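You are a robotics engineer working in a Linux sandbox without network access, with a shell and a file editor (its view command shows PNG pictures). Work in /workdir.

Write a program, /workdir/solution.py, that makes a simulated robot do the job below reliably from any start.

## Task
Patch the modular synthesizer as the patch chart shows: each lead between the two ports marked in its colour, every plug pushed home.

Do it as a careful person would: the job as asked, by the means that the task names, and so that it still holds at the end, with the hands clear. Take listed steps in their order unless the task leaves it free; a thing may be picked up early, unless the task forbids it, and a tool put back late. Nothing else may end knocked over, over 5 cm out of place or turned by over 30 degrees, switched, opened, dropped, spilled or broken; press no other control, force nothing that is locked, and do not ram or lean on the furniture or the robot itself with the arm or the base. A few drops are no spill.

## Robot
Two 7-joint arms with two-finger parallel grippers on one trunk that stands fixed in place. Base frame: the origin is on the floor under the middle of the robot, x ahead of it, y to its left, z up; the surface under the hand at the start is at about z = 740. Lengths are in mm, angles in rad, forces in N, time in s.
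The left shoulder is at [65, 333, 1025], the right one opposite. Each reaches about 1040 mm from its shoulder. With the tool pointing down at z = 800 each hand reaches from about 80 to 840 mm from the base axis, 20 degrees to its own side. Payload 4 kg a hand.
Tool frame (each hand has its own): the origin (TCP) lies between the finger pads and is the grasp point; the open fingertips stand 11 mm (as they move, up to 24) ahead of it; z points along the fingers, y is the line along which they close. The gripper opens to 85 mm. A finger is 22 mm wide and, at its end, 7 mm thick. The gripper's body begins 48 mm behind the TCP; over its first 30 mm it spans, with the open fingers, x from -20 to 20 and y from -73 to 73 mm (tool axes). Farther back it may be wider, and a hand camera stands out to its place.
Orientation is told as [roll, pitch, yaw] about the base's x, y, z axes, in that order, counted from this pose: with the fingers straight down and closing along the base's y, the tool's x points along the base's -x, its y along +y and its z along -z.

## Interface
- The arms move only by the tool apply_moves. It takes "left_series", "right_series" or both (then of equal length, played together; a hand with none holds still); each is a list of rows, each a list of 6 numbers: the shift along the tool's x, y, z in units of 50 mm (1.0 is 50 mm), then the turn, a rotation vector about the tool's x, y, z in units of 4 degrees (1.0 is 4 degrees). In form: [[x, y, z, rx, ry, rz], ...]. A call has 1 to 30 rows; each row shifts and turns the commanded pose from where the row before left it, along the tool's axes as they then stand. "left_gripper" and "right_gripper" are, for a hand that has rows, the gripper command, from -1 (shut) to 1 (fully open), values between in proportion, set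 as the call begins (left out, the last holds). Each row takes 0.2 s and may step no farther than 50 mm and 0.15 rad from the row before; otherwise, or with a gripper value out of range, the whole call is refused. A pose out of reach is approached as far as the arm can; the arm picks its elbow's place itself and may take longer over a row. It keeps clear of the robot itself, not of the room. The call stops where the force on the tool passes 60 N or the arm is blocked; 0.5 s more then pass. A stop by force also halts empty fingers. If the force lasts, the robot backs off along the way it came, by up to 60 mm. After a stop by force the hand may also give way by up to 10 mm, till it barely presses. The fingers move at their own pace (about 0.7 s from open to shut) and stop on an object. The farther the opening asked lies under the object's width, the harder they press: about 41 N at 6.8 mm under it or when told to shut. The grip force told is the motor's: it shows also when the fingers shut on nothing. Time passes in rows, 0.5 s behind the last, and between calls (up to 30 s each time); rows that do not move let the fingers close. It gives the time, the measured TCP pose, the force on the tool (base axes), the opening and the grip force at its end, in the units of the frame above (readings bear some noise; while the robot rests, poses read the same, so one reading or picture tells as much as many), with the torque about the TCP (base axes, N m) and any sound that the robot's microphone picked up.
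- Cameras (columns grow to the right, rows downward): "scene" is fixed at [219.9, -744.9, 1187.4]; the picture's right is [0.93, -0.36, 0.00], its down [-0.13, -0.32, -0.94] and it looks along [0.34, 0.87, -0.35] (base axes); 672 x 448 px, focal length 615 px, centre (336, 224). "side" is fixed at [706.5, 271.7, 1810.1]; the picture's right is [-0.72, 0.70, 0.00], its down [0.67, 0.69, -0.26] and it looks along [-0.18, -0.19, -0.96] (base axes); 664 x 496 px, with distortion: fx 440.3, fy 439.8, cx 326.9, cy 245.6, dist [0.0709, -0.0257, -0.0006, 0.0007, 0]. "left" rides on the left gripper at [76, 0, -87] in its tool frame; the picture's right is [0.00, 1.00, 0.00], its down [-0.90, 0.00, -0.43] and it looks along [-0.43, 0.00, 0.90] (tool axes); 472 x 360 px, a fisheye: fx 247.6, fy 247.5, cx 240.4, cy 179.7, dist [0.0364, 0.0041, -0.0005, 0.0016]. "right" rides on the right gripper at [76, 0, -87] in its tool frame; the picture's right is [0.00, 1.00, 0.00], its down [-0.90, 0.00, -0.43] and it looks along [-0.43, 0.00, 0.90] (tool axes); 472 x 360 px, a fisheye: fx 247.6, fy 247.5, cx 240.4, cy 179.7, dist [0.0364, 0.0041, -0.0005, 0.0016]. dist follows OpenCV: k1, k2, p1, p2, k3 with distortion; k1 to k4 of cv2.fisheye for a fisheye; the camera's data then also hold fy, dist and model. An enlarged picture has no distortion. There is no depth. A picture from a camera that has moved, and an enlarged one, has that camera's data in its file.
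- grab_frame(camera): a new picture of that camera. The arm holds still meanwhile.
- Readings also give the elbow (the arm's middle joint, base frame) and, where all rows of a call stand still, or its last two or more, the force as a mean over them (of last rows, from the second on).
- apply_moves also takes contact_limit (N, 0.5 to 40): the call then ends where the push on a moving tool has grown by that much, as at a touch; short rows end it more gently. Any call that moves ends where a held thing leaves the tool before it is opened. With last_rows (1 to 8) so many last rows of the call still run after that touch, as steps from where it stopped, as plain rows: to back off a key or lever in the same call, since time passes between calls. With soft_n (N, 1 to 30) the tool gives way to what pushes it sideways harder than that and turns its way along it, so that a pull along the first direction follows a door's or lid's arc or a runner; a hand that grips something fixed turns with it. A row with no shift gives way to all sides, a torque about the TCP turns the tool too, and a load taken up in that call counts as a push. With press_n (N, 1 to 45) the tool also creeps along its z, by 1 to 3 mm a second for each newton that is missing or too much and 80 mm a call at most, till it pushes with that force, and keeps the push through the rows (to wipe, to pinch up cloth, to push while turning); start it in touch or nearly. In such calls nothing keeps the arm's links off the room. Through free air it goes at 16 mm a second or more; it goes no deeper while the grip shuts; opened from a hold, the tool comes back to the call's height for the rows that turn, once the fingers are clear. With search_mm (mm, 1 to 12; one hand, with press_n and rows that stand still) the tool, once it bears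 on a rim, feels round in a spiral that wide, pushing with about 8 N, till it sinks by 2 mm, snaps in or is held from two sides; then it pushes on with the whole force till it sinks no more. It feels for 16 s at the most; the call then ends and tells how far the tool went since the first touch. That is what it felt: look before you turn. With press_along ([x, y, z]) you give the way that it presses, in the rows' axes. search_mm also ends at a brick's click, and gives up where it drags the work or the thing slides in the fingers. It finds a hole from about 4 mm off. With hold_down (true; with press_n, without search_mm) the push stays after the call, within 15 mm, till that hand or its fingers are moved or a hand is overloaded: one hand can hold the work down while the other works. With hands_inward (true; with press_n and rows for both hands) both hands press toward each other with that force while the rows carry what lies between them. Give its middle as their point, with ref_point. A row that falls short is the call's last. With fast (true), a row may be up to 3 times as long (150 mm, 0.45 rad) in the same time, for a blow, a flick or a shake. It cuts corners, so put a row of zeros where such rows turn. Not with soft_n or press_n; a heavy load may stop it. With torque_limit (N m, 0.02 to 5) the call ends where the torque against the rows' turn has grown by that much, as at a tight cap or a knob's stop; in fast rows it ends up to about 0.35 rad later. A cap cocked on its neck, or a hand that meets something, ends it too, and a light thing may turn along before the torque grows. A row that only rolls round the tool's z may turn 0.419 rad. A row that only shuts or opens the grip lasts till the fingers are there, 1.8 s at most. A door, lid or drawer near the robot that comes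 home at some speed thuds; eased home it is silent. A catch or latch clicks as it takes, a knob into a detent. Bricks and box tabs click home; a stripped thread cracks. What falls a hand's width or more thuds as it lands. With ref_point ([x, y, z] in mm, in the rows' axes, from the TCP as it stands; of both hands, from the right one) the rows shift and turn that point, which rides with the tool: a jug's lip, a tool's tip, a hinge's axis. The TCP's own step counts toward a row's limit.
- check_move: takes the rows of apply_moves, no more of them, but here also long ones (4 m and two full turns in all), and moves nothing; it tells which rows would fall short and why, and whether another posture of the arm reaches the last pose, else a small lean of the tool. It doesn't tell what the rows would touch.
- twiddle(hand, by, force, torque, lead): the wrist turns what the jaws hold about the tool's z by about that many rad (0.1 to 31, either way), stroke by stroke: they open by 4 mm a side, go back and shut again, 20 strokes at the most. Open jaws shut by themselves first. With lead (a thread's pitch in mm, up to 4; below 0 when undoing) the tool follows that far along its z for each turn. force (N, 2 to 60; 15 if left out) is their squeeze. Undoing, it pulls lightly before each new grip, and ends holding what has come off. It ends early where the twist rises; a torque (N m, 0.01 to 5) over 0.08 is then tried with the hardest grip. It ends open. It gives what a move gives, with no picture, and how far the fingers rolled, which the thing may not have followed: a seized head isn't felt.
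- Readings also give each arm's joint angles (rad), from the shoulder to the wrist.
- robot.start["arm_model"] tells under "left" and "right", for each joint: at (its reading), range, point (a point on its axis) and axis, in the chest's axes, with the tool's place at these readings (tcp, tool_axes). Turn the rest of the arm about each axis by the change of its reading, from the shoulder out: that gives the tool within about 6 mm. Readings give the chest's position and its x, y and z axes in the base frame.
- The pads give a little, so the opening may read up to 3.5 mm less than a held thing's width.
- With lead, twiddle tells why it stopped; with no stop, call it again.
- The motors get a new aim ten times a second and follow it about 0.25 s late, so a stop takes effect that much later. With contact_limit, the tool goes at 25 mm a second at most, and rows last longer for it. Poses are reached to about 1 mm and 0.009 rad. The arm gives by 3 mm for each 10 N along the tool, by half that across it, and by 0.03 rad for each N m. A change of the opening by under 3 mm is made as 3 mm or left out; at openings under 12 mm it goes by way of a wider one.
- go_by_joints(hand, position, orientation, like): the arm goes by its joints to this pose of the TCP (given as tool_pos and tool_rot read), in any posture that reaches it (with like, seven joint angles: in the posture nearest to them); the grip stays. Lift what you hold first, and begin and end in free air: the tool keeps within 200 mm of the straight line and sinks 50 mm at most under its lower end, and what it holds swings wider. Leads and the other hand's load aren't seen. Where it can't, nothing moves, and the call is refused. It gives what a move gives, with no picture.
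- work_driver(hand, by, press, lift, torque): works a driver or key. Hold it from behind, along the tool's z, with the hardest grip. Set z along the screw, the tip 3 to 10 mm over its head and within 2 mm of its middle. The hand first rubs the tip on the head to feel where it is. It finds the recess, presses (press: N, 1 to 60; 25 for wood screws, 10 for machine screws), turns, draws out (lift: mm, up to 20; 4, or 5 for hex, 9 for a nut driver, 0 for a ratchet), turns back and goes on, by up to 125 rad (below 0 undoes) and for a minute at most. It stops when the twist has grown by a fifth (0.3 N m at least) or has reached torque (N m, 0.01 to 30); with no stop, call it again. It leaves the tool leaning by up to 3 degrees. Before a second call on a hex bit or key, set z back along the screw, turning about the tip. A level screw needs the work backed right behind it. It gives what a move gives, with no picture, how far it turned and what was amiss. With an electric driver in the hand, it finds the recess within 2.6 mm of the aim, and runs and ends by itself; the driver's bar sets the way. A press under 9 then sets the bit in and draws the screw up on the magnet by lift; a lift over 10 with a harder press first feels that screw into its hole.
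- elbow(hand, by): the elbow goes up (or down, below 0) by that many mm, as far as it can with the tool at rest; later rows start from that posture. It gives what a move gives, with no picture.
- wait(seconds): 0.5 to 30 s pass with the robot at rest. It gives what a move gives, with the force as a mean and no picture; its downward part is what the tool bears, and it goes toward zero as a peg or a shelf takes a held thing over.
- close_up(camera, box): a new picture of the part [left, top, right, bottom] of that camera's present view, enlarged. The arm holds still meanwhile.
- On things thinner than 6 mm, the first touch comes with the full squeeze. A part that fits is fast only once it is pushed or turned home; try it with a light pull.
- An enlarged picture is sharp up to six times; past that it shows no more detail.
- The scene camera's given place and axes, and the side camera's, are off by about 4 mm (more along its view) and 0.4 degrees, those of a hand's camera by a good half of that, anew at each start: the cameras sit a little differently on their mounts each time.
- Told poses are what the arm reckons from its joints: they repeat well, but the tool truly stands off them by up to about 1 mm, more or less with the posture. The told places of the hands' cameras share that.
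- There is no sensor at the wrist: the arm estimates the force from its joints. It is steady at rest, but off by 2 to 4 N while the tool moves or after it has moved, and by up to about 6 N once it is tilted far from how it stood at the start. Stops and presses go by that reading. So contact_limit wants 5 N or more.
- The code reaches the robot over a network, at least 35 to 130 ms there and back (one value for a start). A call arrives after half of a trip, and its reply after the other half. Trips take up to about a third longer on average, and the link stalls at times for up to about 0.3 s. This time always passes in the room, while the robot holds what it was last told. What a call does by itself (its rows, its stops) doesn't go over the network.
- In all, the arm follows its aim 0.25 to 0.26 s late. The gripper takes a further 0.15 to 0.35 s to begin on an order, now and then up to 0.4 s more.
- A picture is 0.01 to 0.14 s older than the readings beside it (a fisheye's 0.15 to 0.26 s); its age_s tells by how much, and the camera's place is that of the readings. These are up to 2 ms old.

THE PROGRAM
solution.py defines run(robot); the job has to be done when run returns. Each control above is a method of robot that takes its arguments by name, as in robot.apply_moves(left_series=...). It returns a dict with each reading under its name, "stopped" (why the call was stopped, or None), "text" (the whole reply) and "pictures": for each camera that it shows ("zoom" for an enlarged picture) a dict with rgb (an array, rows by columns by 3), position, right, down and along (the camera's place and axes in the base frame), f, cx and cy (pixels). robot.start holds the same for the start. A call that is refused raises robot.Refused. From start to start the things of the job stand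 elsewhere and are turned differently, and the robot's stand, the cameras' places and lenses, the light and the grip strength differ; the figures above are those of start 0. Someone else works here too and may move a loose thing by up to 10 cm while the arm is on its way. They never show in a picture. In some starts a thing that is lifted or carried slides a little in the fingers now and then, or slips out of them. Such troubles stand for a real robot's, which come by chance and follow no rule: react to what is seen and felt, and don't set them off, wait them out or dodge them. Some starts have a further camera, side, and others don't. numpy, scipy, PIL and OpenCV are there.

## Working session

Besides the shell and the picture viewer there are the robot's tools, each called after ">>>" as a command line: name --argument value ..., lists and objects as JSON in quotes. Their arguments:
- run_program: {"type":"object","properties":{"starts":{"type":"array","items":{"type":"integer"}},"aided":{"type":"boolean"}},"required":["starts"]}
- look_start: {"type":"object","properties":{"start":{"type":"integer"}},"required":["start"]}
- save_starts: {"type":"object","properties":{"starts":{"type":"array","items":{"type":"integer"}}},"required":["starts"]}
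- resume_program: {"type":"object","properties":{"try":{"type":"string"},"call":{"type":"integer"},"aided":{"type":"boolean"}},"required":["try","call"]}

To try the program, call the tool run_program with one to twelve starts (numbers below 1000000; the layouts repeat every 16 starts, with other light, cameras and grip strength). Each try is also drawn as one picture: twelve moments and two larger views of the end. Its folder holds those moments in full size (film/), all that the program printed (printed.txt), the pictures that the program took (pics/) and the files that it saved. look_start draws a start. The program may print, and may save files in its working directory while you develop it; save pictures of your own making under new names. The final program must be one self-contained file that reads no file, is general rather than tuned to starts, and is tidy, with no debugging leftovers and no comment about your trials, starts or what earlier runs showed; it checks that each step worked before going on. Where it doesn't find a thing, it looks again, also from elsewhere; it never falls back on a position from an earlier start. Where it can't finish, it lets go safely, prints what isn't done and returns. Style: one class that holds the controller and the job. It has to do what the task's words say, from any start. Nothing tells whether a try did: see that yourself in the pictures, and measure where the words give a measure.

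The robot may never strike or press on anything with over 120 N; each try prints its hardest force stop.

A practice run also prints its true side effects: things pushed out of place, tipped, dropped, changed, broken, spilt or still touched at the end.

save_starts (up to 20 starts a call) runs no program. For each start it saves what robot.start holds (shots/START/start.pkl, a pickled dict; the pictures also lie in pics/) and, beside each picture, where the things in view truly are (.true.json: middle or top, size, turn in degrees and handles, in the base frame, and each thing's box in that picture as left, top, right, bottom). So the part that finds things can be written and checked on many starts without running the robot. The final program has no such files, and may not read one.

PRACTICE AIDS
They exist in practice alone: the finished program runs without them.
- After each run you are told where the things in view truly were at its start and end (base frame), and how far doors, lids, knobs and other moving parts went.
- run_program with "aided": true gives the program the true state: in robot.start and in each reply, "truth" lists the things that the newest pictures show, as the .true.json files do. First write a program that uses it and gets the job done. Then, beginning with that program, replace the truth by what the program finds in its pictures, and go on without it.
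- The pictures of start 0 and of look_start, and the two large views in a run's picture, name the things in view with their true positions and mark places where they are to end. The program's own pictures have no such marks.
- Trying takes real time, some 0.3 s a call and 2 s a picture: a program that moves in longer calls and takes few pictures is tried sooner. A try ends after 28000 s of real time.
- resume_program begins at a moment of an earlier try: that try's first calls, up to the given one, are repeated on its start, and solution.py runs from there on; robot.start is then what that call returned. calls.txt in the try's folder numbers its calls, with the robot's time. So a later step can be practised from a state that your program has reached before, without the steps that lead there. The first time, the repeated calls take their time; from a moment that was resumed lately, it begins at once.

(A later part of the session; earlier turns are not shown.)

View /workdir/tmp/m.png

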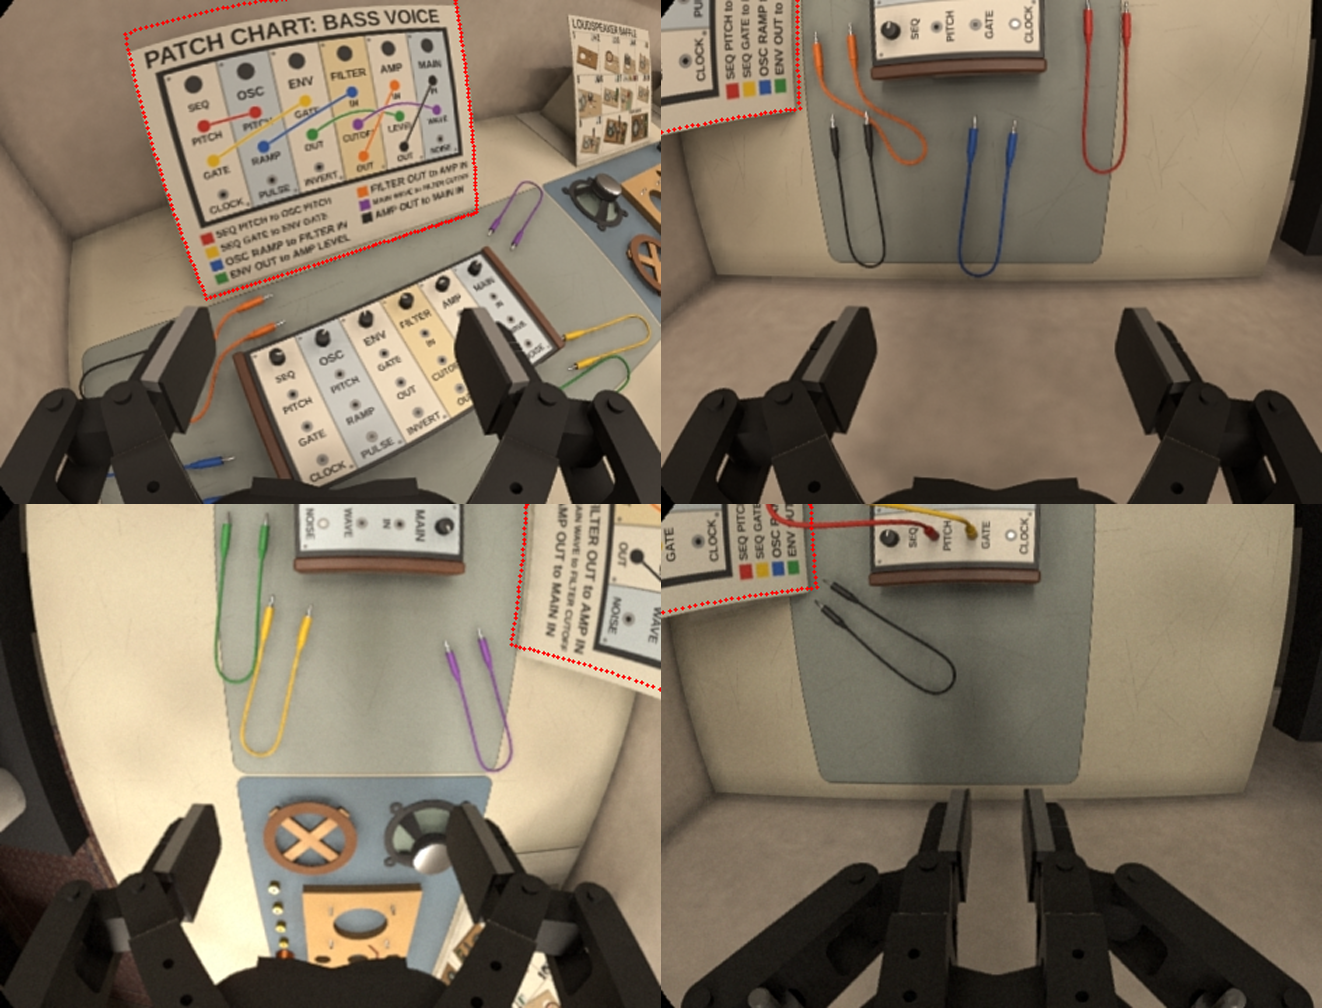

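```bash
cd /workdir && sed -n 1,420p main.py
```

```text
"""Patch a modular synthesizer as its chart shows.

A plug that lies on the table can only be taken from above, across its barrel, and cannot be pushed
home in that grip. So one hand lifts a lead by one plug, the other hand takes the plug that dangles,
tip down, and the first hand lets go and takes its own plug anew in the same way. Then each hand
finds its jack with its own camera and presses its plug home. Lengths are in mm, angles in degrees.
"""
import functools
import itertools
import math

import cv2
import numpy as np
from scipy.ndimage import map_coordinates
from scipy.optimize import least_squares
from scipy.spatial.transform import Rotation

UP = np.array([0.0, 0.0, 1.0])
SIDE = {"left": 1, "right": -1}
OTHER = {"left": "right", "right": "left"}
TOOL_AT_ZERO = np.diag([-1.0, 1.0, -1.0])

# Hue and its tolerance for each colour of lead; black is told by its darkness.
HUES = {"red": (-2, 12), "orange": (22, 11), "yellow": (47, 13), "green": (133, 35),
        "blue": (224, 22), "purple": (276, 26)}

# The panel, in its own axes: to the right, away from the robot, up. A jack is (column, row from the far side).
JACKS = {(c, r): np.array([(c - 2.5) * 48, (1 - r) * 33, 0.0]) for c in range(6) for r in range(3)}
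KNOBS = np.array([[(c - 2.5) * 48, 73.0, 18.0] for c in range(6)])
FIELD = (-144.0, 144.0, -53.5, 87.5)
CASE = (-161.0, 161.0, -59.5, 93.5)
TABLE_GUESS, PANEL_HEIGHT = 740.0, 49.3
MAP_SCALE = 0.6

# A plug's place is the middle of its barrel, its axis points to the tip.
BARREL_RADIUS, PIN, SEATED = 4.5, 14.0, 12.8
SLOPE = 36.0
PLUG_IN_TOOL = np.array([-6.2, 0.0, 20.4])
PIN_IN_TOOL = PLUG_IN_TOOL + 20 * np.array([-math.cos(math.radians(SLOPE)), 0.0, math.sin(math.radians(SLOPE))])

# The gripper as boxes in the tool frame (low corner, high corner), and the arm's reach to its wrist.
GRIPPER = np.array([[[-11, -22, -14], [11, 22, 24]], [[-20, -42, -48], [20, 42, -14]],
                    [[-22, -66, -80], [22, 66, -48]], [[-54, -50, -170], [98, 50, -80]]], float)
WRIST_BACK, WRIST_NEAR, WRIST_FAR = 310.0, 262.0, 712.0

# How far left of the panel's middle the left wrist may go: a wall stands on that side.
ROOM_LEFT = 295.0

# Where a plug dangles while it changes hands: over the free table before the synthesizer.
HANDOVER = np.array([400.0, 0.0, 865.0])


def unit(v):
    v = np.asarray(v, float)
    return v / np.linalg.norm(v, axis=-1, keepdims=True)


def heading(azimuth):
    return np.array([math.cos(math.radians(azimuth)), math.sin(math.radians(azimuth)), 0.0])


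def turn(axis, angle):
    return Rotation.from_rotvec(unit(axis) * math.radians(angle)).as_matrix()


def pointing(azimuth, slope):
    """Tool axes for fingers that point this way and this far below level, with the camera on top."""
    s, c = math.sin(math.radians(slope)), math.cos(math.radians(slope))
    z, x = c * heading(azimuth) - s * UP, s * heading(azimuth) + c * UP
    return np.column_stack([x, np.cross(z, x), z])


def from_above(axis):
    """Tool axes to take a lying plug across its barrel, with the camera over the cable."""
    return pointing(math.degrees(math.atan2(-axis[1], -axis[0])), 90)


def between(start, end, fraction):
    """The pose (place, axes) at this fraction of the straight way from one pose to another."""
    rotation = Rotation.from_matrix(start[1].T @ end[1]).as_rotvec()
    return start[0] + fraction * np.subtract(end[0], start[0]), start[1] @ cv2.Rodrigues(rotation * fraction)[0]


def apart(one, other):
    """The distance and the angle between two poses."""
    return np.linalg.norm(np.subtract(one[0], other[0])), math.degrees(Rotation.from_matrix(one[1].T @ other[1]).magnitude())


def around(place, reach):
    """The corners of a box that reaches this far to either side of a place."""
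    return place + np.array(list(itertools.product((-1, 1), repeat=3))) * reach


def gripper_gap(points):
    """How far points of the tool frame lie outside the gripper; below 0 they are inside it."""
    beyond = np.maximum(GRIPPER[:, 0] - points[..., None, :], points[..., None, :] - GRIPPER[:, 1])
    return (np.linalg.norm(np.maximum(beyond, 0), axis=-1) + np.minimum(beyond.max(-1), 0)).min(-1)


def project(picture, points):
    """The pixels (column, row) at which a picture shows points of the base frame."""
    d = np.asarray(points, float) - picture["position"]
    x, y, z = d @ picture["right"], d @ picture["down"], d @ picture["along"]
    if picture.get("model") == "fisheye":
        r = np.hypot(x, y) + 1e-9
        t = np.arctan2(r, z)
        gain = t * np.polyval([*picture["dist"][::-1], 1.0], t * t) / r
    else:
        gain = 1.0 / np.maximum(z, 1.0)
    return np.stack([picture["f"] * x * gain + picture["cx"],
                     picture.get("fy", picture["f"]) * y * gain + picture["cy"]], -1)


def sample(image, pixels):
    return map_coordinates(image, [pixels[..., 1], pixels[..., 0]], order=1, cval=0.0)


def plane_grid(origin, axes, extent, scale):
    """Points of a plane, laid out as a picture of it from above."""
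    u, v = np.meshgrid(np.arange(extent[0], extent[1] + 1e-6, scale), np.arange(extent[3], extent[2] - 1e-6, -scale))
    return origin + u[..., None] * axes[:, 0] + v[..., None] * axes[:, 1]


def rectify(picture, grid):
    pixels = project(picture, grid).astype(np.float32)
    return cv2.remap(picture["rgb"], pixels[..., 0], pixels[..., 1], cv2.INTER_LINEAR).astype(np.float32)


def balanced_hsv(rgb):
    """Hue, saturation and value, with the picture's colour cast taken out."""
    rgb = cv2.GaussianBlur(rgb.astype(np.float32), (0, 0), 0.7) + 1
    grey = rgb.mean(2, keepdims=True)
    cast = np.median((rgb / grey)[grey[..., 0] >= np.percentile(grey, 40)], axis=0)
    return cv2.split(cv2.cvtColor((rgb / cast).astype(np.float32), cv2.COLOR_RGB2HSV))


def surround(image, size):
    """The brightness that would be there without the dark marks narrower than size pixels."""
    return cv2.morphologyEx(image, cv2.MORPH_CLOSE, np.ones((int(size) | 1,) * 2, np.uint8)) + 1


def peak(scores):
    """The highest score and its place (column, row), to a fraction of a pixel."""
    _, best, _, (x, y) = cv2.minMaxLoc(scores)
    place = np.array([x, y], float)
    for k, (line, i) in enumerate(((scores[y], x), (scores[:, x], y))):
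        if 0 < i < len(line) - 1:
            place[k] += 0.5 * (line[i + 1] - line[i - 1]) / (2 * line[i] - line[i - 1] - line[i + 1] + 1e-12)
    return best, place


class Patcher:
    """The robot's controller and the job. A step that goes wrong raises RuntimeError and is tried anew."""

    def __init__(self, robot):
        self.robot = robot
        self.state = robot.start
        self.arms = robot.start["arm_model"]
        self.chest = np.array(robot.start["chest position"], float)
        self.lens = {hand: (robot.start["pictures"][hand], self.pose(hand)) for hand in SIDE}
        self.camera_shift = {hand: np.zeros(3) for hand in SIDE}
        self.hold = {hand: None for hand in SIDE}
        self.way_out = {hand: [] for hand in SIDE}
        self.panel = self.panel_map = self.table = None
        self.sighted = {}
        self.missed = []
        self.laid_down = 0
        self.seated = {}
        self.failures = 0
        self.random = np.random.default_rng(0)

    # ------------------------------------------------------------------ arms

    def pose(self, hand):
        axes = Rotation.from_euler("xyz", self.state[hand + "_tool_rot"]).as_matrix() @ TOOL_AT_ZERO
        return np.array(self.state[hand + "_tool_pos"], float), axes

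    def call(self, control, **arguments):
        """Use a control, keep its readings, and notice a plug that has left the fingers."""
        try:
            self.state = reply = getattr(self.robot, control)(**arguments)
        except self.robot.Refused as refusal:
            raise RuntimeError(f"{control} was refused: {refusal}") from None
        if reply["stopped"] and any(self.hold.values()):
            self.state = self.robot.wait(seconds=0.8)
        for hand in SIDE:
            if self.hold[hand] and self.state[hand + "_width"] < 1.5:
                self.hold[hand] = None
                raise RuntimeError(f"the plug slipped out of the {hand} hand")
            if self.hold[hand] == "upright" and not self.on_barrel(hand):
                self.hold[hand] = "askew"
                raise RuntimeError(f"the plug slid in the {hand} hand")
        return reply

    def on_barrel(self, hand):
        return 7.5 < self.state[hand + "_width"] < 10.5

    def shoulder(self, hand):
        return self.chest + self.arms[hand]["point"][1]

    def wrist_offset(self, hand, place, axes):
        return place - WRIST_BACK * axes[:, 2] - self.shoulder(hand)

    def clear_of_shoulder(self, hand, place, axes):
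        """The place, raised if the arm cannot fold far enough for it."""
        offset = self.wrist_offset(hand, place, axes)
        if np.linalg.norm(offset) >= WRIST_NEAR:
            return place
        return place + UP * (math.sqrt(WRIST_NEAR ** 2 - offset[:2] @ offset[:2]) - offset[2])

    def within_reach(self, hand, place, axes):
        """The tool axes, leant toward the shoulder as far as needed to reach the place."""
        hinge = np.cross(place - self.shoulder(hand), UP)
        for lean in range(0, 46, 2):
            leant = turn(hinge, lean) @ axes
            if np.linalg.norm(self.wrist_offset(hand, place, leant)) <= WRIST_FAR:
                break
        return leant

    def forward(self, hand, angles):
        """The tool's place and axes and each joint's point and axis at these joint angles."""
        arm = self.arms[hand]
        axes, shift, points, directions = np.eye(3), self.chest, [], []
        for point, axis, change in zip(np.array(arm["point"]), unit(arm["axis"]), angles - np.array(arm["at"])):
            points.append(axes @ point + shift)
            directions.append(axes @ axis)
            axes = axes @ cv2.Rodrigues(axis * change)[0]
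            shift = points[-1] - axes @ point
        return axes @ arm["tcp"] + shift, axes @ np.array(arm["tool_axes"]).T, np.array(points), np.array(directions)

    def posture(self, hand, place, axes, same_wrist):
        """Joint angles for a pose, with the elbow up and a little inward, and the wrist bent upward or as it is now."""
        swivel = np.interp(-axes[2, 2], [0.7, 0.95], [10, 25])
        angles = np.array([0.3, 0.6, 0.3, 1.8, 1.5, -0.8, 0.0])
        for _ in range(100):
            tool, tool_axes, points, directions = self.forward(hand, angles)
            line = unit(points[5] - points[1]) * SIDE[hand]
            up, elbow = unit(UP - line * line[2]), points[3] - points[1]
            error = np.r_[(place - tool) / 300, Rotation.from_matrix(axes @ tool_axes.T).as_rotvec(),
                          math.radians(swivel) - math.atan2(elbow @ np.cross(line, up), elbow @ up)]
            if abs(error).max() < 1e-3:
                break
            jacobian = np.vstack([np.cross(directions, tool - points).T / 300, directions.T,
                                  np.r_[directions[:3] @ line, np.zeros(4)]])
            step = jacobian.T @ np.linalg.solve(jacobian @ jacobian.T + 1e-3 * np.eye(7), error)
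            angles += step * min(1.0, 0.4 / abs(step).max())
        wrist = np.sign(self.state[hand + "_joint angles"][5]) if same_wrist else -1
        for middle, sign in ((1, 1), (5, wrist)):
            if angles[middle] * sign < 0:
                angles[middle - 1:middle + 2] += math.pi, -2 * angles[middle], math.pi
        return (angles + math.pi) % (2 * math.pi) - math.pi

    def swing(self, hand, place, axes, same_wrist=False):
        """Go to a pose by the joints, which also sets the arm's posture."""
        place = self.clear_of_shoulder(hand, np.asarray(place, float), axes)
        reply = self.call("go_by_joints", hand=hand, position=place.tolist(),
                          orientation=Rotation.from_matrix(axes @ TOOL_AT_ZERO).as_euler("xyz").tolist(),
                          like=self.posture(hand, place, axes, same_wrist).tolist())
        if reply["stopped"]:
            raise RuntimeError(f"the {hand} arm was stopped: {reply['stopped']}")

    def glide(self, targets):
        """Take one hand, or both by turns, along a straight way in short swings, so that no elbow strays."""
        starts = {hand: self.pose(hand) for hand in targets}
        distance, angle = np.max([apart(starts[hand], targets[hand]) for hand in targets], axis=0)
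        count = math.ceil(max(distance / (75 if len(targets) == 2 else 200), angle / 45))
        leeway = np.clip(0.1 * distance + 0.4 * angle, 6, 30)
        done = 0.0
        while max(distance, angle) > 2 and done < 0.999:
            for shorter in (1, 0.7, 0.5, 0.35, 0.25):
                fraction = min(1.0, done + shorter / count)
                poses = {hand: between(starts[hand], targets[hand], fraction) for hand in targets}
                if all(self.straying(hand, *pose) < leeway for hand, pose in poses.items()):
                    break
            for hand in sorted(poses, key=lambda each: -apart(poses[each], self.pose(OTHER[each]))[0]):
                self.swing(hand, *poses[hand], same_wrist=True)
            done = fraction

    def straying(self, hand, place, axes):
        """How far the tool would leave the straight line half way through a swing to this pose."""
        place = self.clear_of_shoulder(hand, place, axes)
        halfway = (self.posture(hand, place, axes, True) + self.state[hand + "_joint angles"]) / 2
        return np.linalg.norm(self.forward(hand, halfway)[0] - (place + self.pose(hand)[0]) / 2)

    def rows(self, targets, step):
        """Rows that ease each hand along a straight way to its target, round the shoulder if need be."""
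        def steps(hand, fractions):
            way = [between(self.pose(hand), targets[hand], fraction) for fraction in fractions]
            way[1:] = [(self.clear_of_shoulder(hand, place, axes), axes) for place, axes in way[1:]]
            return np.array([np.r_[a.T @ (q - p), np.degrees(Rotation.from_matrix(a.T @ b).as_rotvec())]
                             for (p, a), (q, b) in zip(way, way[1:])])

        count = 1
        while True:
            even = np.linspace(0, 1, count + 1)
            series = {hand: steps(hand, 0.5 * even + 0.25 * (1 - np.cos(math.pi * even))) for hand in targets}
            longest = max(max(np.linalg.norm(s[:, :3], axis=1).max() / step, np.linalg.norm(s[:, 3:], axis=1).max() / 8)
                          for s in series.values())
            if longest <= 1 or count > 80:
                return {hand: (s / [50, 50, 50, 4, 4, 4]).tolist() for hand, s in series.items()}
            count = max(count + 1, int(count * min(longest, 3)))

    def move_together(self, targets, step=45.0, opening=None):
        """Move one or both hands by rows; where an arm falls short, it goes the rest of the way by its joints."""
        targets = {hand: (np.asarray(place, float), axes) for hand, (place, axes) in targets.items()}
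        series = self.rows(targets, step)
        for first in range(0, len(next(iter(series.values()))), 29):
            arguments = {hand + "_series": rows[first:first + 29] + [[0.0] * 6] for hand, rows in series.items()}
            if opening is not None:
                arguments.update({hand + "_gripper": opening / 42.5 - 1 for hand in targets})
            stopped = self.call("apply_moves", **arguments)["stopped"]
            if stopped:
                raise RuntimeError(f"a move was stopped: {stopped}")
        for hand, (place, axes) in targets.items():
            distance, angle = apart(self.pose(hand), (self.clear_of_shoulder(hand, place, axes), axes))
            if distance > 12 or angle > 6:
                self.swing(hand, place, axes, same_wrist=True)

    def move(self, hand, place, axes=None, step=45.0, opening=None):
        self.move_together({hand: (place, self.pose(hand)[1] if axes is None else axes)}, step, opening)

    def grip(self, hand, opening):
        """Open or shut the fingers, and wait till they are there or press on something."""
        self.hold[hand] = None
        self.call("apply_moves", **{hand + "_series": [[0.0] * 6], hand + "_gripper": opening / 42.5 - 1})
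        if abs(self.state[hand + "_width"] - opening) > 3 and self.state[hand + "_grasp_force"] < 10:
            self.call("wait", seconds=0.8)

    def take(self, hand, hold, what):
        """Shut the fingers on a plug's barrel, or else open them again."""
        opening = self.state[hand + "_width"]
        self.grip(hand, 0)
        if not self.on_barrel(hand):
            self.grip(hand, max(opening, 20))
            raise RuntimeError(f"{what} was missed")
        self.hold[hand] = hold

    def touch_down(self, hand):
        """Lower a hand till it touches, and ease it off again."""
        axes = self.pose(hand)[1]
        for _ in range(4):
            before = self.pose(hand)[0][2]
            self.call("apply_moves", **{hand + "_series": [[*(axes.T @ UP * -1.5 / 50), 0, 0, 0]] * 12}, contact_limit=6)
            if self.pose(hand)[0][2] > before - 1:
                break
        self.move(hand, self.pose(hand)[0] + max(0.5, 2.2 - 12 * math.hypot(*axes[:2, 2])) * UP, axes)

    def back_out(self, hand):
        """Leave the synthesizer or the table by the way that the hand came."""
        while self.way_out[hand]:
            self.move(hand, *self.way_out[hand].pop(), step=25)

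    def points_down(self, hand):
        return self.pose(hand)[1][2, 2] < -0.85

    def parked(self, hand):
        """The pose of a hand that is out of the way: up and to its own side."""
        y = self.panel[0][1] + 215 if hand == "left" else -265.0
        return np.array([450.0, y, 1070.0]), pointing(-80 * SIDE[hand], 80)

    def wayside(self, hand, place):
        """A pose between a place and the parked one, so that the hand turns and tilts one after the other."""
        middle = (place + self.parked(hand)[0]) / 2
        room = (self.panel[0][1] + ROOM_LEFT - 25 - middle[1]) / 250 if hand == "left" else 1.0
        return middle, pointing(-SIDE[hand] * math.degrees(math.asin(np.clip(room, 0, 0.85))), SLOPE)

    def park(self, hand):
        self.back_out(hand)
        if self.pose(hand)[0][2] < 1030 and not self.points_down(hand):
            self.glide({hand: self.wayside(hand, self.pose(hand)[0])})
        if max(apart(self.pose(hand), self.parked(hand))) > 10:
            self.swing(hand, *self.parked(hand))

    # --------------------------------------------------------------- cameras

    def look(self, hand, pixels=None, margin=10):
        """A picture from a hand's camera, enlarged on these pixels of its view if any are given."""
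        if pixels is None:
            picture = self.robot.grab_frame(camera=hand)["pictures"][hand]
        else:
            size = np.array(self.lens[hand][0]["rgb"].shape[1::-1])
            low = np.clip(pixels.min(0) - margin, size * [0.1, 0.0], size * 0.9 - 70)
            high = np.clip(pixels.max(0) + margin, low + 70, size * 0.9)
            picture = self.robot.close_up(camera=hand, box=[int(v) for v in (*low, *high)])["pictures"]["zoom"]
        return {**picture, "position": picture["position"] + self.pose(hand)[1] @ self.camera_shift[hand]}

    def zoom(self, hand, points, margin=6):
        """A picture from a hand's camera, enlarged on these points."""
        (place, axes), (lens, (lens_place, lens_axes)) = self.pose(hand), self.lens[hand]
        return self.look(hand, project(lens, lens_place + (points - place) @ axes @ lens_axes.T), margin)

    def calibrate(self, hand):
        """Find how the camera sits on its mount, from the outline of the open fingertips."""
        place, axes = self.pose(hand)
        half = self.state[hand + "_width"] / 2
        outline, outward = [], []
        for s in (-1, 1):
            for a, b, normal in (([8.1, s * (half + 1.5), 11.6], [8.1, s * (half + 5.5), 11.6], UP),
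                                 ([6.1, s * half, 11.6], [-9.3, s * half, 11.6], [0, -s, 0]),
                                 ([-11.3, s * half, 8.6], [-11.3, s * half, -12], [0, -s, 0])):
                outline.append(place + np.linspace(a, b, 8) @ axes.T)
                outward.append(axes @ normal)
        outline = np.array(outline)
        picture = self.zoom(hand, outline.reshape(-1, 3), margin=16)
        grey = cv2.GaussianBlur(picture["rgb"].astype(np.float32).mean(2), (0, 0), 0.8)
        pixels = project(picture, outline)
        normals = unit(pixels[:, -1] - pixels[:, 0])[:, ::-1] * [-1, 1]
        normals *= np.sign(((project(picture, outline[:, 0] + outward) - pixels[:, 0]) * normals).sum(1))[:, None]
        shift = np.zeros(3)
        for reach in (26, 8):
            across = np.arange(-reach, reach, 0.25)
            probes = project(picture, outline - shift)[:, :, None] + across[:, None] * normals[:, None, None]
            steepest = np.gradient(sample(grey, probes), axis=2).argmax(2)
            edges = np.take_along_axis(probes, steepest[..., None, None], 2)[:, :, 0]
            fit = least_squares(lambda x: ((project(picture, outline - x) - edges) * normals[:, None]).sum(2).ravel(),
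                                shift, loss="cauchy", f_scale=reach / 8)
            shift = fit.x
        if np.mean(abs(fit.fun) < 2) < 0.75 or np.linalg.norm(shift) > 12:
            return False
        self.camera_shift[hand] += axes.T @ shift
```

```bash
cd /workdir && sed -n 420,800p main.py
```

```text
        self.camera_shift[hand] += axes.T @ shift
        return True

    # ------------------------------------------------------- panel and chart

    def on_panel(self, points, panel=None):
        origin, axes = panel or self.panel
        return origin + np.asarray(points, float) @ axes.T

    def in_panel(self, points):
        return (np.asarray(points, float) - self.panel[0]) @ self.panel[1]

    def panel_yaw(self):
        return math.degrees(math.atan2(self.panel[1][1, 1], self.panel[1][0, 1]))

    @staticmethod
    def corners(extent):
        return np.array([[u, v, 0.0] for u in extent[:2] for v in extent[2:]])

    @staticmethod
    def panel_sketch(scale):
        """How the panel roughly looks: a light field with dark jacks, labels and knobs in a dark case."""
        u, v, _ = np.moveaxis(plane_grid(np.zeros(3), np.eye(3), CASE, scale), -1, 0)
        sketch = ((u > FIELD[0]) & (u < FIELD[1]) & (v > FIELD[2]) & (v < FIELD[3])).astype(np.float32)
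        across = u % 48 - 24
        sketch[np.hypot(across, v - KNOBS[0, 1]) < 9] = 0
        sketch[(abs(across) < 13) & (abs(v - 51) < 4)] = 0.6
        for row in (-33, 0, 33):
            sketch[np.hypot(across, v - row) < 5] = 0.5
            sketch[(abs(across) < 11) & (abs(v - row + 11.5) < 3)] = 0.65
        return sketch

    def spot_panel(self, picture):
        """Where in a picture the panel roughly lies, or None."""
        sketch, extent, scale = self.panel_sketch(2.0), (-420, 420, -300, 300), 2.0
        middle = np.array([630.0, picture["position"][1], TABLE_GUESS + PANEL_HEIGHT])
        best, panel = 0.5, None
        for yaw in np.arange(-45, 46, 2.5):
            axes = np.column_stack([heading(yaw - 90), heading(yaw), UP])
            grid = plane_grid(middle, axes, extent, scale)
            view = np.log(rectify(picture, grid).mean(2) + 30)
            score, (x, y) = peak(cv2.matchTemplate(view, sketch, cv2.TM_CCOEFF_NORMED))
            if score > best:
                best, panel = score, (grid[round(y), round(x)] - axes @ [CASE[0], CASE[3], 0], axes)
        return panel

    def fit_panel(self, picture, panel, marks, seen_at):
        """The panel's pose that shows its marks where they were seen, and how far off each one stays."""
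        pixels = project(picture, self.on_panel(seen_at, panel))
        pixel_size = np.linalg.norm(panel[0] - picture["position"]) / picture["f"]

        def moved(x):
            return panel[0] + x[:3], cv2.Rodrigues(x[3:] / 100)[0] @ panel[1]

        def misfit(x):
            errors = (project(picture, self.on_panel(marks, moved(x))) - pixels) * pixel_size
            return np.r_[errors.ravel(), moved(x)[1][:2, 2] * 20]

        fit = least_squares(misfit, np.zeros(6), loss="soft_l1", f_scale=0.3)
        return moved(fit.x), np.hypot(*fit.fun[:-2].reshape(-1, 2).T)

    def fit_jacks(self, picture, panel):
        """The panel's pose from the rings of its empty jacks, or None."""
        scale, marks = 0.4, np.array(list(JACKS.values()))
        radius = np.hypot(*np.mgrid[-20:21, -20:21]) * scale
        for reach in (15, 6, 5):
            view = np.log(rectify(picture, plane_grid(*panel, CASE, scale)).mean(2) + 12)
            rings = 0
            for ring in (2, 3, 4.2, 5.4):
                band = np.exp(-(radius - ring) ** 2 / 0.72)
                kernel = band * (radius - np.average(radius, weights=band))
                rings = rings + cv2.filter2D(view, -1, kernel / abs(kernel).sum()) ** 2
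            seen_at = []
            for u, v, _ in marks:
                corner = np.round(np.array([u - CASE[0], CASE[3] - v]) / scale).astype(int) - reach
                x, y = corner + peak(rings[corner[1]:, corner[0]:][:2 * reach + 1, :2 * reach + 1])[1]
                seen_at.append([CASE[0] + x * scale, CASE[3] - y * scale, 0])
            panel, errors = self.fit_panel(picture, panel, marks, seen_at)
        return panel if np.sum(errors < 0.6) >= 15 else None

    @staticmethod
    def ink(picture, panel, margin):
        """The panel's print as seen from above, free of shadows and of coloured cables."""
        extent = np.array(CASE) + MAP_SCALE * margin * np.array([-1, 1, -1, 1])
        _, saturation, value = balanced_hsv(rectify(picture, plane_grid(*panel, extent, MAP_SCALE)))
        darkness = np.clip(1 - value / surround(value, 5 / MAP_SCALE), 0, 0.5) * (saturation < 0.42) * (value > 8)
        return cv2.GaussianBlur(darkness, (0, 0), 1.0)

    def match_panel(self, picture, panel, reach):
        """The panel's pose from its labels, as far as they show between the cables, or None."""
        labels = [jack + [0, -10, 0] for jack in JACKS.values()] + [[u, 51, 0] for u in KNOBS[:, 0]]
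        wide, high = 34, 14
        for margin in (int(reach / MAP_SCALE), 7):
            view = self.ink(picture, panel, margin)
            marks, scores = [], []
            for u, v, _ in labels:
                x, y = round((u - CASE[0]) / MAP_SCALE), round((CASE[3] - v) / MAP_SCALE)
                window = view[y - high:y + high + 1 + 2 * margin, x - wide:x + wide + 1 + 2 * margin]
                patch = self.panel_map[y - high:y + high + 1, x - wide:x + wide + 1]
                scores.append(cv2.matchTemplate(window + 0.01 * self.random.random(window.shape, np.float32),
                                                patch, cv2.TM_CCOEFF_NORMED))
                marks.append([u, v, 0.0])
            votes = sum(cv2.dilate(np.maximum(s, 0) ** 3, np.ones((5, 5))) for s in scores)
            low = np.maximum(np.round(peak(votes)[1]).astype(int) - 7, 0)
            peaks = [peak(s[low[1]:low[1] + 15, low[0]:low[0] + 15]) for s in scores]
            good = np.array([score > 0.6 for score, _ in peaks])
            if good.sum() < 5:
                return None
            shifts = np.array([[*((low + place - margin) * MAP_SCALE * [1, -1]), 0] for _, place in peaks])
            panel, errors = self.fit_panel(picture, panel, np.array(marks)[good], (marks + shifts)[good])
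        return panel if np.sum(errors < 0.6) >= max(5, 0.6 * len(errors)) else None

    def chart_diagrams(self, picture):
        """Every framed drawing of the panel in a picture: its corners and a straightened view."""
        value = picture["rgb"].astype(np.float32).max(2)
        dark = value < 0.6 * surround(cv2.GaussianBlur(value, (0, 0), 1), 21)
        outlines, family = cv2.findContours(dark.astype(np.uint8), cv2.RETR_CCOMP, cv2.CHAIN_APPROX_SIMPLE)
        holes = {}
        for outline, links in zip(outlines, family[0] if outlines else []):
            if links[3] >= 0 and cv2.contourArea(outline) > 300:
                holes.setdefault(links[3], []).append(outline)
        size = plane_grid(np.zeros(3), np.eye(3), CASE, 0.5).shape[1::-1]
        field = (self.corners(FIELD)[[1, 3, 2, 0], :2] - [CASE[0], CASE[3]]) * [2, -2]
        for parts in holes.values():
            hull = cv2.convexHull(np.vstack(parts))
            quad = cv2.approxPolyDP(hull, 0.03 * cv2.arcLength(hull, True), True)[:, 0].astype(np.float32)
            if len(quad) == 4 and cv2.contourArea(quad) > 4000:
                quad = quad[np.argsort(np.arctan2(*(quad - quad.mean(0)).T[::-1]))]
                mapping = cv2.getPerspectiveTransform(quad, field.astype(np.float32))
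                yield quad, cv2.warpPerspective(picture["rgb"], mapping, size)

    @staticmethod
    def chart_marks(view):
        """The pair of jacks that a straightened diagram marks in each colour, or None if it is unclear."""
        hue, saturation, value = balanced_hsv(view)
        grid = plane_grid(np.zeros(3), np.eye(3), CASE, 0.5)
        marks = {}
        for jack, place in JACKS.items():
            radius = np.linalg.norm(grid - place, axis=2)
            dot, paper = (radius > 2.5) & (radius < 4.2), (radius > 8) & (radius < 16)
            if np.median(saturation[dot]) > 0.35:
                tint = np.degrees(np.angle(np.exp(1j * np.radians(hue[dot])).mean()))
                colour = min(HUES, key=lambda name: abs((tint - HUES[name][0] + 180) % 360 - 180))
                marks.setdefault(colour, []).append(jack)
            elif np.median(value[dot]) < 0.45 * np.median(value[paper]):
                marks.setdefault("black", []).append(jack)
        return marks if marks and all(len(pair) == 2 for pair in marks.values()) else None

    # ----------------------------------------------------------------- plugs

    @staticmethod
    def colour_map(picture, colour, near):
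        """How much each pixel looks like a lead of this colour that is about at the point near."""
        if "hsv" not in picture:
            picture["hsv"] = balanced_hsv(picture["rgb"])
        hue, saturation, value = picture["hsv"]
        pixels_per_mm = picture["f"] / np.linalg.norm(near - picture["position"])
        if colour == "black":
            value = value / surround(value, 24 * pixels_per_mm)
            likeness = np.clip((0.82 - value) / 0.3, 0, 1) * np.clip((0.2 - saturation * value) / 0.08, 0, 1)
        else:
            off = ((hue - HUES[colour][0] + 180) % 360 - 180) / HUES[colour][1]
            tint = saturation * np.exp(-off ** 4)
            purest = cv2.dilate(cv2.blur(tint, (2, 2)), np.ones((int(10 * pixels_per_mm) | 1,) * 2))
            likeness = np.clip((tint / np.maximum(purest, 0.45) - 0.3) / 0.45, 0, 1)
        return cv2.GaussianBlur(likeness.astype(np.float32), (0, 0), 0.6 * pixels_per_mm)

    @staticmethod
    def plug_scores(views, places, axes):
        """How well plugs at these poses fit the views (picture, colour map): 1 at best."""
        probes = [(t, s * o, 0, w) for s in (-1, 1) for t in (-10, -6, -2, 2, 6, 10) for o, w in ((3.5, 1), (5.6, -1))]
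        probes += [(t, s * o, rim, w) for s in (-1, 1) for t, o, rim, w in (
            (11, 2.8, 3.3, 1.5), (13.3, 3.0, 3.3, -1.5), (-16, 2.2, 0, 0.7), (-17, 4.8, 0, -0.7),
            (-22, 0.8, 0, 0.7), (-22, 3.8, 0, -0.7), (-29, 0, 0, 0.7), (33, 0, 0, -0.7))]
        along, across, rim, weight = np.array(probes).T
        total = 0
        for picture, likeness in views:
            sight = unit(places - picture["position"])
            sideways = unit(np.cross(axes, sight))
            edge = np.cross(sideways, axes) * -np.sign((sight * axes).sum(1))[:, None]
            points = (places[:, None] + along[:, None] * axes[:, None] + across[:, None] * sideways[:, None]
                      + rim[:, None] * edge[:, None])
            total = total + sample(likeness, project(picture, points)) @ weight
        return total / len(views) / weight[weight > 0].sum()

    def refine_plug(self, views, place, axis, free):
        """The best-fitting plug pose near this one; free masks the base axes along which it may change."""
        for spread in (2.0, 1.3, 0.9, 0.6, 0.4, 0.25, 0.15, 0.1):
            places = place + spread * self.random.normal(size=(250, 3)) * free
            axes = unit(axis + spread * 0.06 * self.random.normal(size=(250, 3)) * free)
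            best = np.argsort(-self.plug_scores(views, places, axes))[:8]
            place, axis = places[best].mean(0), unit(axes[best].mean(0))
        return self.plug_scores(views, place[None], axis[None])[0], place, axis

    def best_plugs(self, views, places, axes, free, count):
        """Up to count distinct plugs, from every pairing of these places and axes, the best first."""
        places = places[np.all([sample(m, project(p, places)) > 0.55 for p, m in views], axis=0)]
        places = places[self.random.permutation(len(places))[:6000]]
        if not len(places):
            return []
        scores = np.array([self.plug_scores(views, places, np.tile(axis, (len(places), 1))) for axis in axes])
        found = []
        for _ in range(count + 3):
            k, i = np.unravel_index(scores.argmax(), scores.shape)
            if scores[k, i] < 0.25:
                break
            found.append(self.refine_plug(views, places[i], axes[k], free))
            scores[:, np.linalg.norm(places - places[i], axis=1) < 12] = 0
        plugs = []
        for plug in sorted(found, key=lambda f: -f[0]):
            if all(np.linalg.norm(plug[1] - other[1]) > 14 for other in plugs):
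                plugs.append(plug)
        return plugs[:count]

    @staticmethod
    def cable_score(picture, likeness, place, axis, steps):
        """How clearly a thin cable runs on over the table from a lying plug: 1 at best."""
        ends, bearings, totals = (place - 25 * axis)[None], np.arctan2([-axis[1]], [-axis[0]]), np.zeros(1)
        for _ in range(steps):
            bearings = (bearings[:, None] + np.radians([-20, -8, 0, 8, 20])).ravel()
            ahead = np.column_stack([np.cos(bearings), np.sin(bearings), 0 * bearings])
            ends = np.repeat(ends, 5, axis=0) + 5 * ahead
            on, *beside = (sample(likeness, project(picture, ends + s * np.cross(ahead, UP))) for s in (0, -5, 5))
            totals = np.repeat(totals, 5) + on - np.maximum(*beside)
            keep = np.argsort(-totals)[:80]
            ends, bearings, totals = ends[keep], bearings[keep], totals[keep]
        return totals[0] / steps

    def lying_plugs(self, picture, colour, middle, reach):
        """The plugs of this colour that lie on the table within reach of the point middle, the clearest first."""
        middle = np.r_[middle[:2], self.table + BARREL_RADIUS]
        places = plane_grid(middle, np.eye(3), (-reach, reach, -reach, reach), 2.0).reshape(-1, 3)
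        sights = places - picture["position"]
        u, v, _ = self.in_panel(places + sights * PANEL_HEIGHT / sights[:, 2:]).T
        beside_case = (abs(u) > CASE[1] + 4) | (v < CASE[2] - 4) | (v > CASE[3] + 4)
        above_fingers = sights @ picture["down"] < 0.15 * sights @ picture["along"]
        view = picture, self.colour_map(picture, colour, middle)
        plugs = self.best_plugs([view], places[beside_case & above_fingers],
                                [heading(a) for a in range(0, 360, 10)], np.array([1, 1, 0]), 4)
        least, steps = (0.45, 20) if picture.get("model") == "fisheye" else (0.54, 7)
        return [plug for plug in plugs if plug[0] > least and self.cable_score(*view, *plug[1:], steps) > 0.3][:2]

    # ---------------------------------------------------------------- survey

    def unfold(self):
        """Bring both arms into their working posture and find how their cameras sit."""
        down = pointing(180, 90)
        self.move_together({"left": ([450, 300, 1080], down), "right": ([450, -150, 1080], down)})
        for hand in ("right", "left"):
            for x, y in ((380, 150), (350, 110), (410, 200)):
                self.swing(hand, [x, SIDE[hand] * y, 980], pointing(-80 * SIDE[hand], 45))
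                if self.calibrate(hand):
                    break

    def find_panel(self):
        """Measure the panel and keep a map of its print."""
        self.swing("right", [400, -260, 1050], pointing(80, 80))
        for x, y in ((480, 210), (480, 40), (540, 270), (420, 130)):
            self.glide({"left": ([x, y, 1000], pointing(-35, 50))})
            rough = self.spot_panel(self.look("left"))
            if rough:
                self.glide({"left": (rough[0] + [-105, 65, 195], pointing(-30, 56))})
                rough = self.spot_panel(self.look("left"))
            if rough:
                picture = self.zoom("left", self.on_panel(self.corners(CASE), rough))
                self.panel = self.fit_jacks(picture, rough)
                if self.panel:
                    self.panel_map = self.ink(picture, self.panel, 0)
                    self.table = self.panel[0][2] - PANEL_HEIGHT
                    return
        raise RuntimeError("the synthesizer was not found")

    def read_chart(self):
        """The pair of jacks for each colour, as two looks at the chart agree on it."""
        readings = []
        for x, y, azimuth in ((-40, 130, -28), (-20, 100, -24), (-60, 120, -35), (-30, 40, -15), (-30, -20, -5)):
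            self.glide({"left": (self.panel[0] + [x, y, 220], pointing(azimuth, 28))})
            for quad, _ in self.chart_diagrams(self.look("left")):
                for _, view in self.chart_diagrams(self.look("left", quad)):
                    marks = self.chart_marks(view)
                    if marks and marks in readings:
                        return marks
                    readings.append(marks)
        raise RuntimeError("the chart could not be read")

    def look_for(self, colours):
        """Look down on the table from one place after another till these leads are sighted."""
        x, y, _ = self.panel[0]
        lookouts = [("left", x - 20, y + 255, -90), ("right", x - 20, y - 265, 90), ("left", 400, 130, -90),
                    ("right", 400, -120, 90), ("left", x + 80, y + 240, 90), ("right", x + 60, y - 280, -90),
                    ("left", 420, y + 240, 90), ("right", 400, 0, -90)]
        for hand in SIDE:
            self.park(hand)
        for hand, x, y, azimuth in lookouts:
            self.park(OTHER[hand])
            place = np.array([x, y, 1020.0])
            self.swing(hand, place, self.within_reach(hand, place, pointing(azimuth, 90)))
            picture = self.look(hand)
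            for colour in [colour for colour in colours if colour not in self.sighted]:
                for _, place, _ in self.lying_plugs(picture, colour, self.pose(hand)[0], 290):
                    plugs = self.lying_plugs(self.zoom(hand, around(place, [80, 80, 0])), colour, place, 60)
                    if plugs and plugs[0][0] > 0.62:
                        self.sighted[colour] = plugs
                        break
            if all(colour in self.sighted for colour in colours):
                return

    # -------------------------------------------------------------- planning

    def at_jack(self, jack, azimuth, back=0.0, up=0.0):
        """The tool's pose with its plug home in a jack, or this far behind and above that."""
        bearing = self.panel_yaw() + azimuth
        axes = pointing(bearing, SLOPE)
        return self.on_panel(JACKS[jack]) + (SEATED + up) * UP - back * heading(bearing) - axes @ PLUG_IN_TOOL, axes

    @staticmethod
    @functools.lru_cache(maxsize=None)
    def crowding(jack, azimuth, other):
        """How much a hand that comes to a jack from this side meets the plug in another one, or the knobs."""
        axes, heights = pointing(90 + azimuth, SLOPE), np.arange(10.0, 130.0, 10.0)
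        points, weights = (KNOBS, 1.0) if other is None else (JACKS[other] + heights[:, None] * UP, (30 / (heights + 10)) ** 2)
        way = [JACKS[jack] + (SEATED + up) * UP - back * heading(90 + azimuth) for back, up in ((0, 0), (0, 22), (30, 40), (70, 75))]
        gaps = np.min([gripper_gap((points - plug) @ axes + PLUG_IN_TOOL) for plug in way], axis=0)
        return float(np.sum(weights * np.maximum(0, 14 - gaps) ** 2))

    def approaches(self, hand, jack, leading):
        """The sides from which a hand may come to a jack, each with how awkward it is for the arm."""
        costs = {}
        for inward in range(-15, 41, 5) if leading else range(-40, 101, 5):
            azimuth = -SIDE[hand] * inward
            wrist = self.wrist_offset(hand, *self.at_jack(jack, azimuth))
            outward = SIDE[hand] * (wrist + self.shoulder(hand) - self.panel[0])[1]
            costs[azimuth] = (0.02 * (inward - 10) ** 2 + 3 * max(0, WRIST_NEAR + 10 - np.linalg.norm(wrist)) ** 2
                              + max(0, np.linalg.norm(wrist) - WRIST_FAR) ** 2
                              + (max(0, outward - ROOM_LEFT) ** 2 if hand == "left" else 0))
        return costs

    def best_approach(self, costs, jack, taken):
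        """The least cost of coming to a jack past the plugs in the taken ones, and the side for it."""
        return min((cost + sum(self.crowding(jack, azimuth, other) for other in [None, *taken]), azimuth)
                   for azimuth, cost in costs.items())

    def plan_order(self, chart):
        """The order of the leads in which the seated plugs are least in the way of the later ones."""
        sides = {jack: self.approaches(hand, jack, hand == "left")
                 for pair in chart.values() for hand, jack in zip(SIDE, pair)}

        @functools.lru_cache(maxsize=None)
        def rest(done):
            taken, plans = [jack for colour in done for jack in chart[colour]], []
            for colour in sorted(set(chart) - done):
                first, second = chart[colour]
                cost, order = rest(done | {colour})
                plans.append((cost + self.best_approach(sides[first], first, taken)[0]
                              + self.best_approach(sides[second], second, taken + [first])[0], [colour] + order))
            return min(plans, default=(0.0, []))

        return rest(frozenset())[1]

    # ---------------------------------------------------------- taking a lead

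    def grasp_pose(self, hand, place, axis):
        axes = self.within_reach(hand, place + 21.5 * UP, from_above(axis))
        return place - 21.5 * axes[:, 2], axes

    def grasp_cost(self, hand, picture, place, axis):
        """How awkward a lying plug is to take: cables under the fingers, the case nearby, a long reach, a miss there."""
        across = np.cross(axis, UP)
        probes = np.array([place + t * axis + s * o * across
                           for t in range(-12, 13, 2) for o in range(8, 20, 2) for s in (-1, 1)])
        clutter = np.max([sample(self.colour_map(picture, colour, place), project(picture, probes))
                          for colour in [*HUES, "black"]], axis=0).mean()
        tool, axes = self.grasp_pose(hand, place, axis)
        tops = np.array([*KNOBS, *(JACKS[jack] + 35 * UP for jack in self.seated)])
        solid = np.vstack([plane_grid(*self.panel, CASE, 5.0).reshape(-1, 3), self.on_panel(tops)])
        gap = gripper_gap((solid - tool) @ axes).min()
        misses = sum(np.linalg.norm(place - missed) < 15 for missed in self.missed)
        return 10 * clutter + max(0, 14 - gap) ** 2 / 30 + 25 * (1 + axes[2, 2]) + tool[0] / 1000 + 8 * misses

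    def hover_over_plug(self, colour):
        """Bring a hand over the handier plug of a lying lead and measure that plug."""
```

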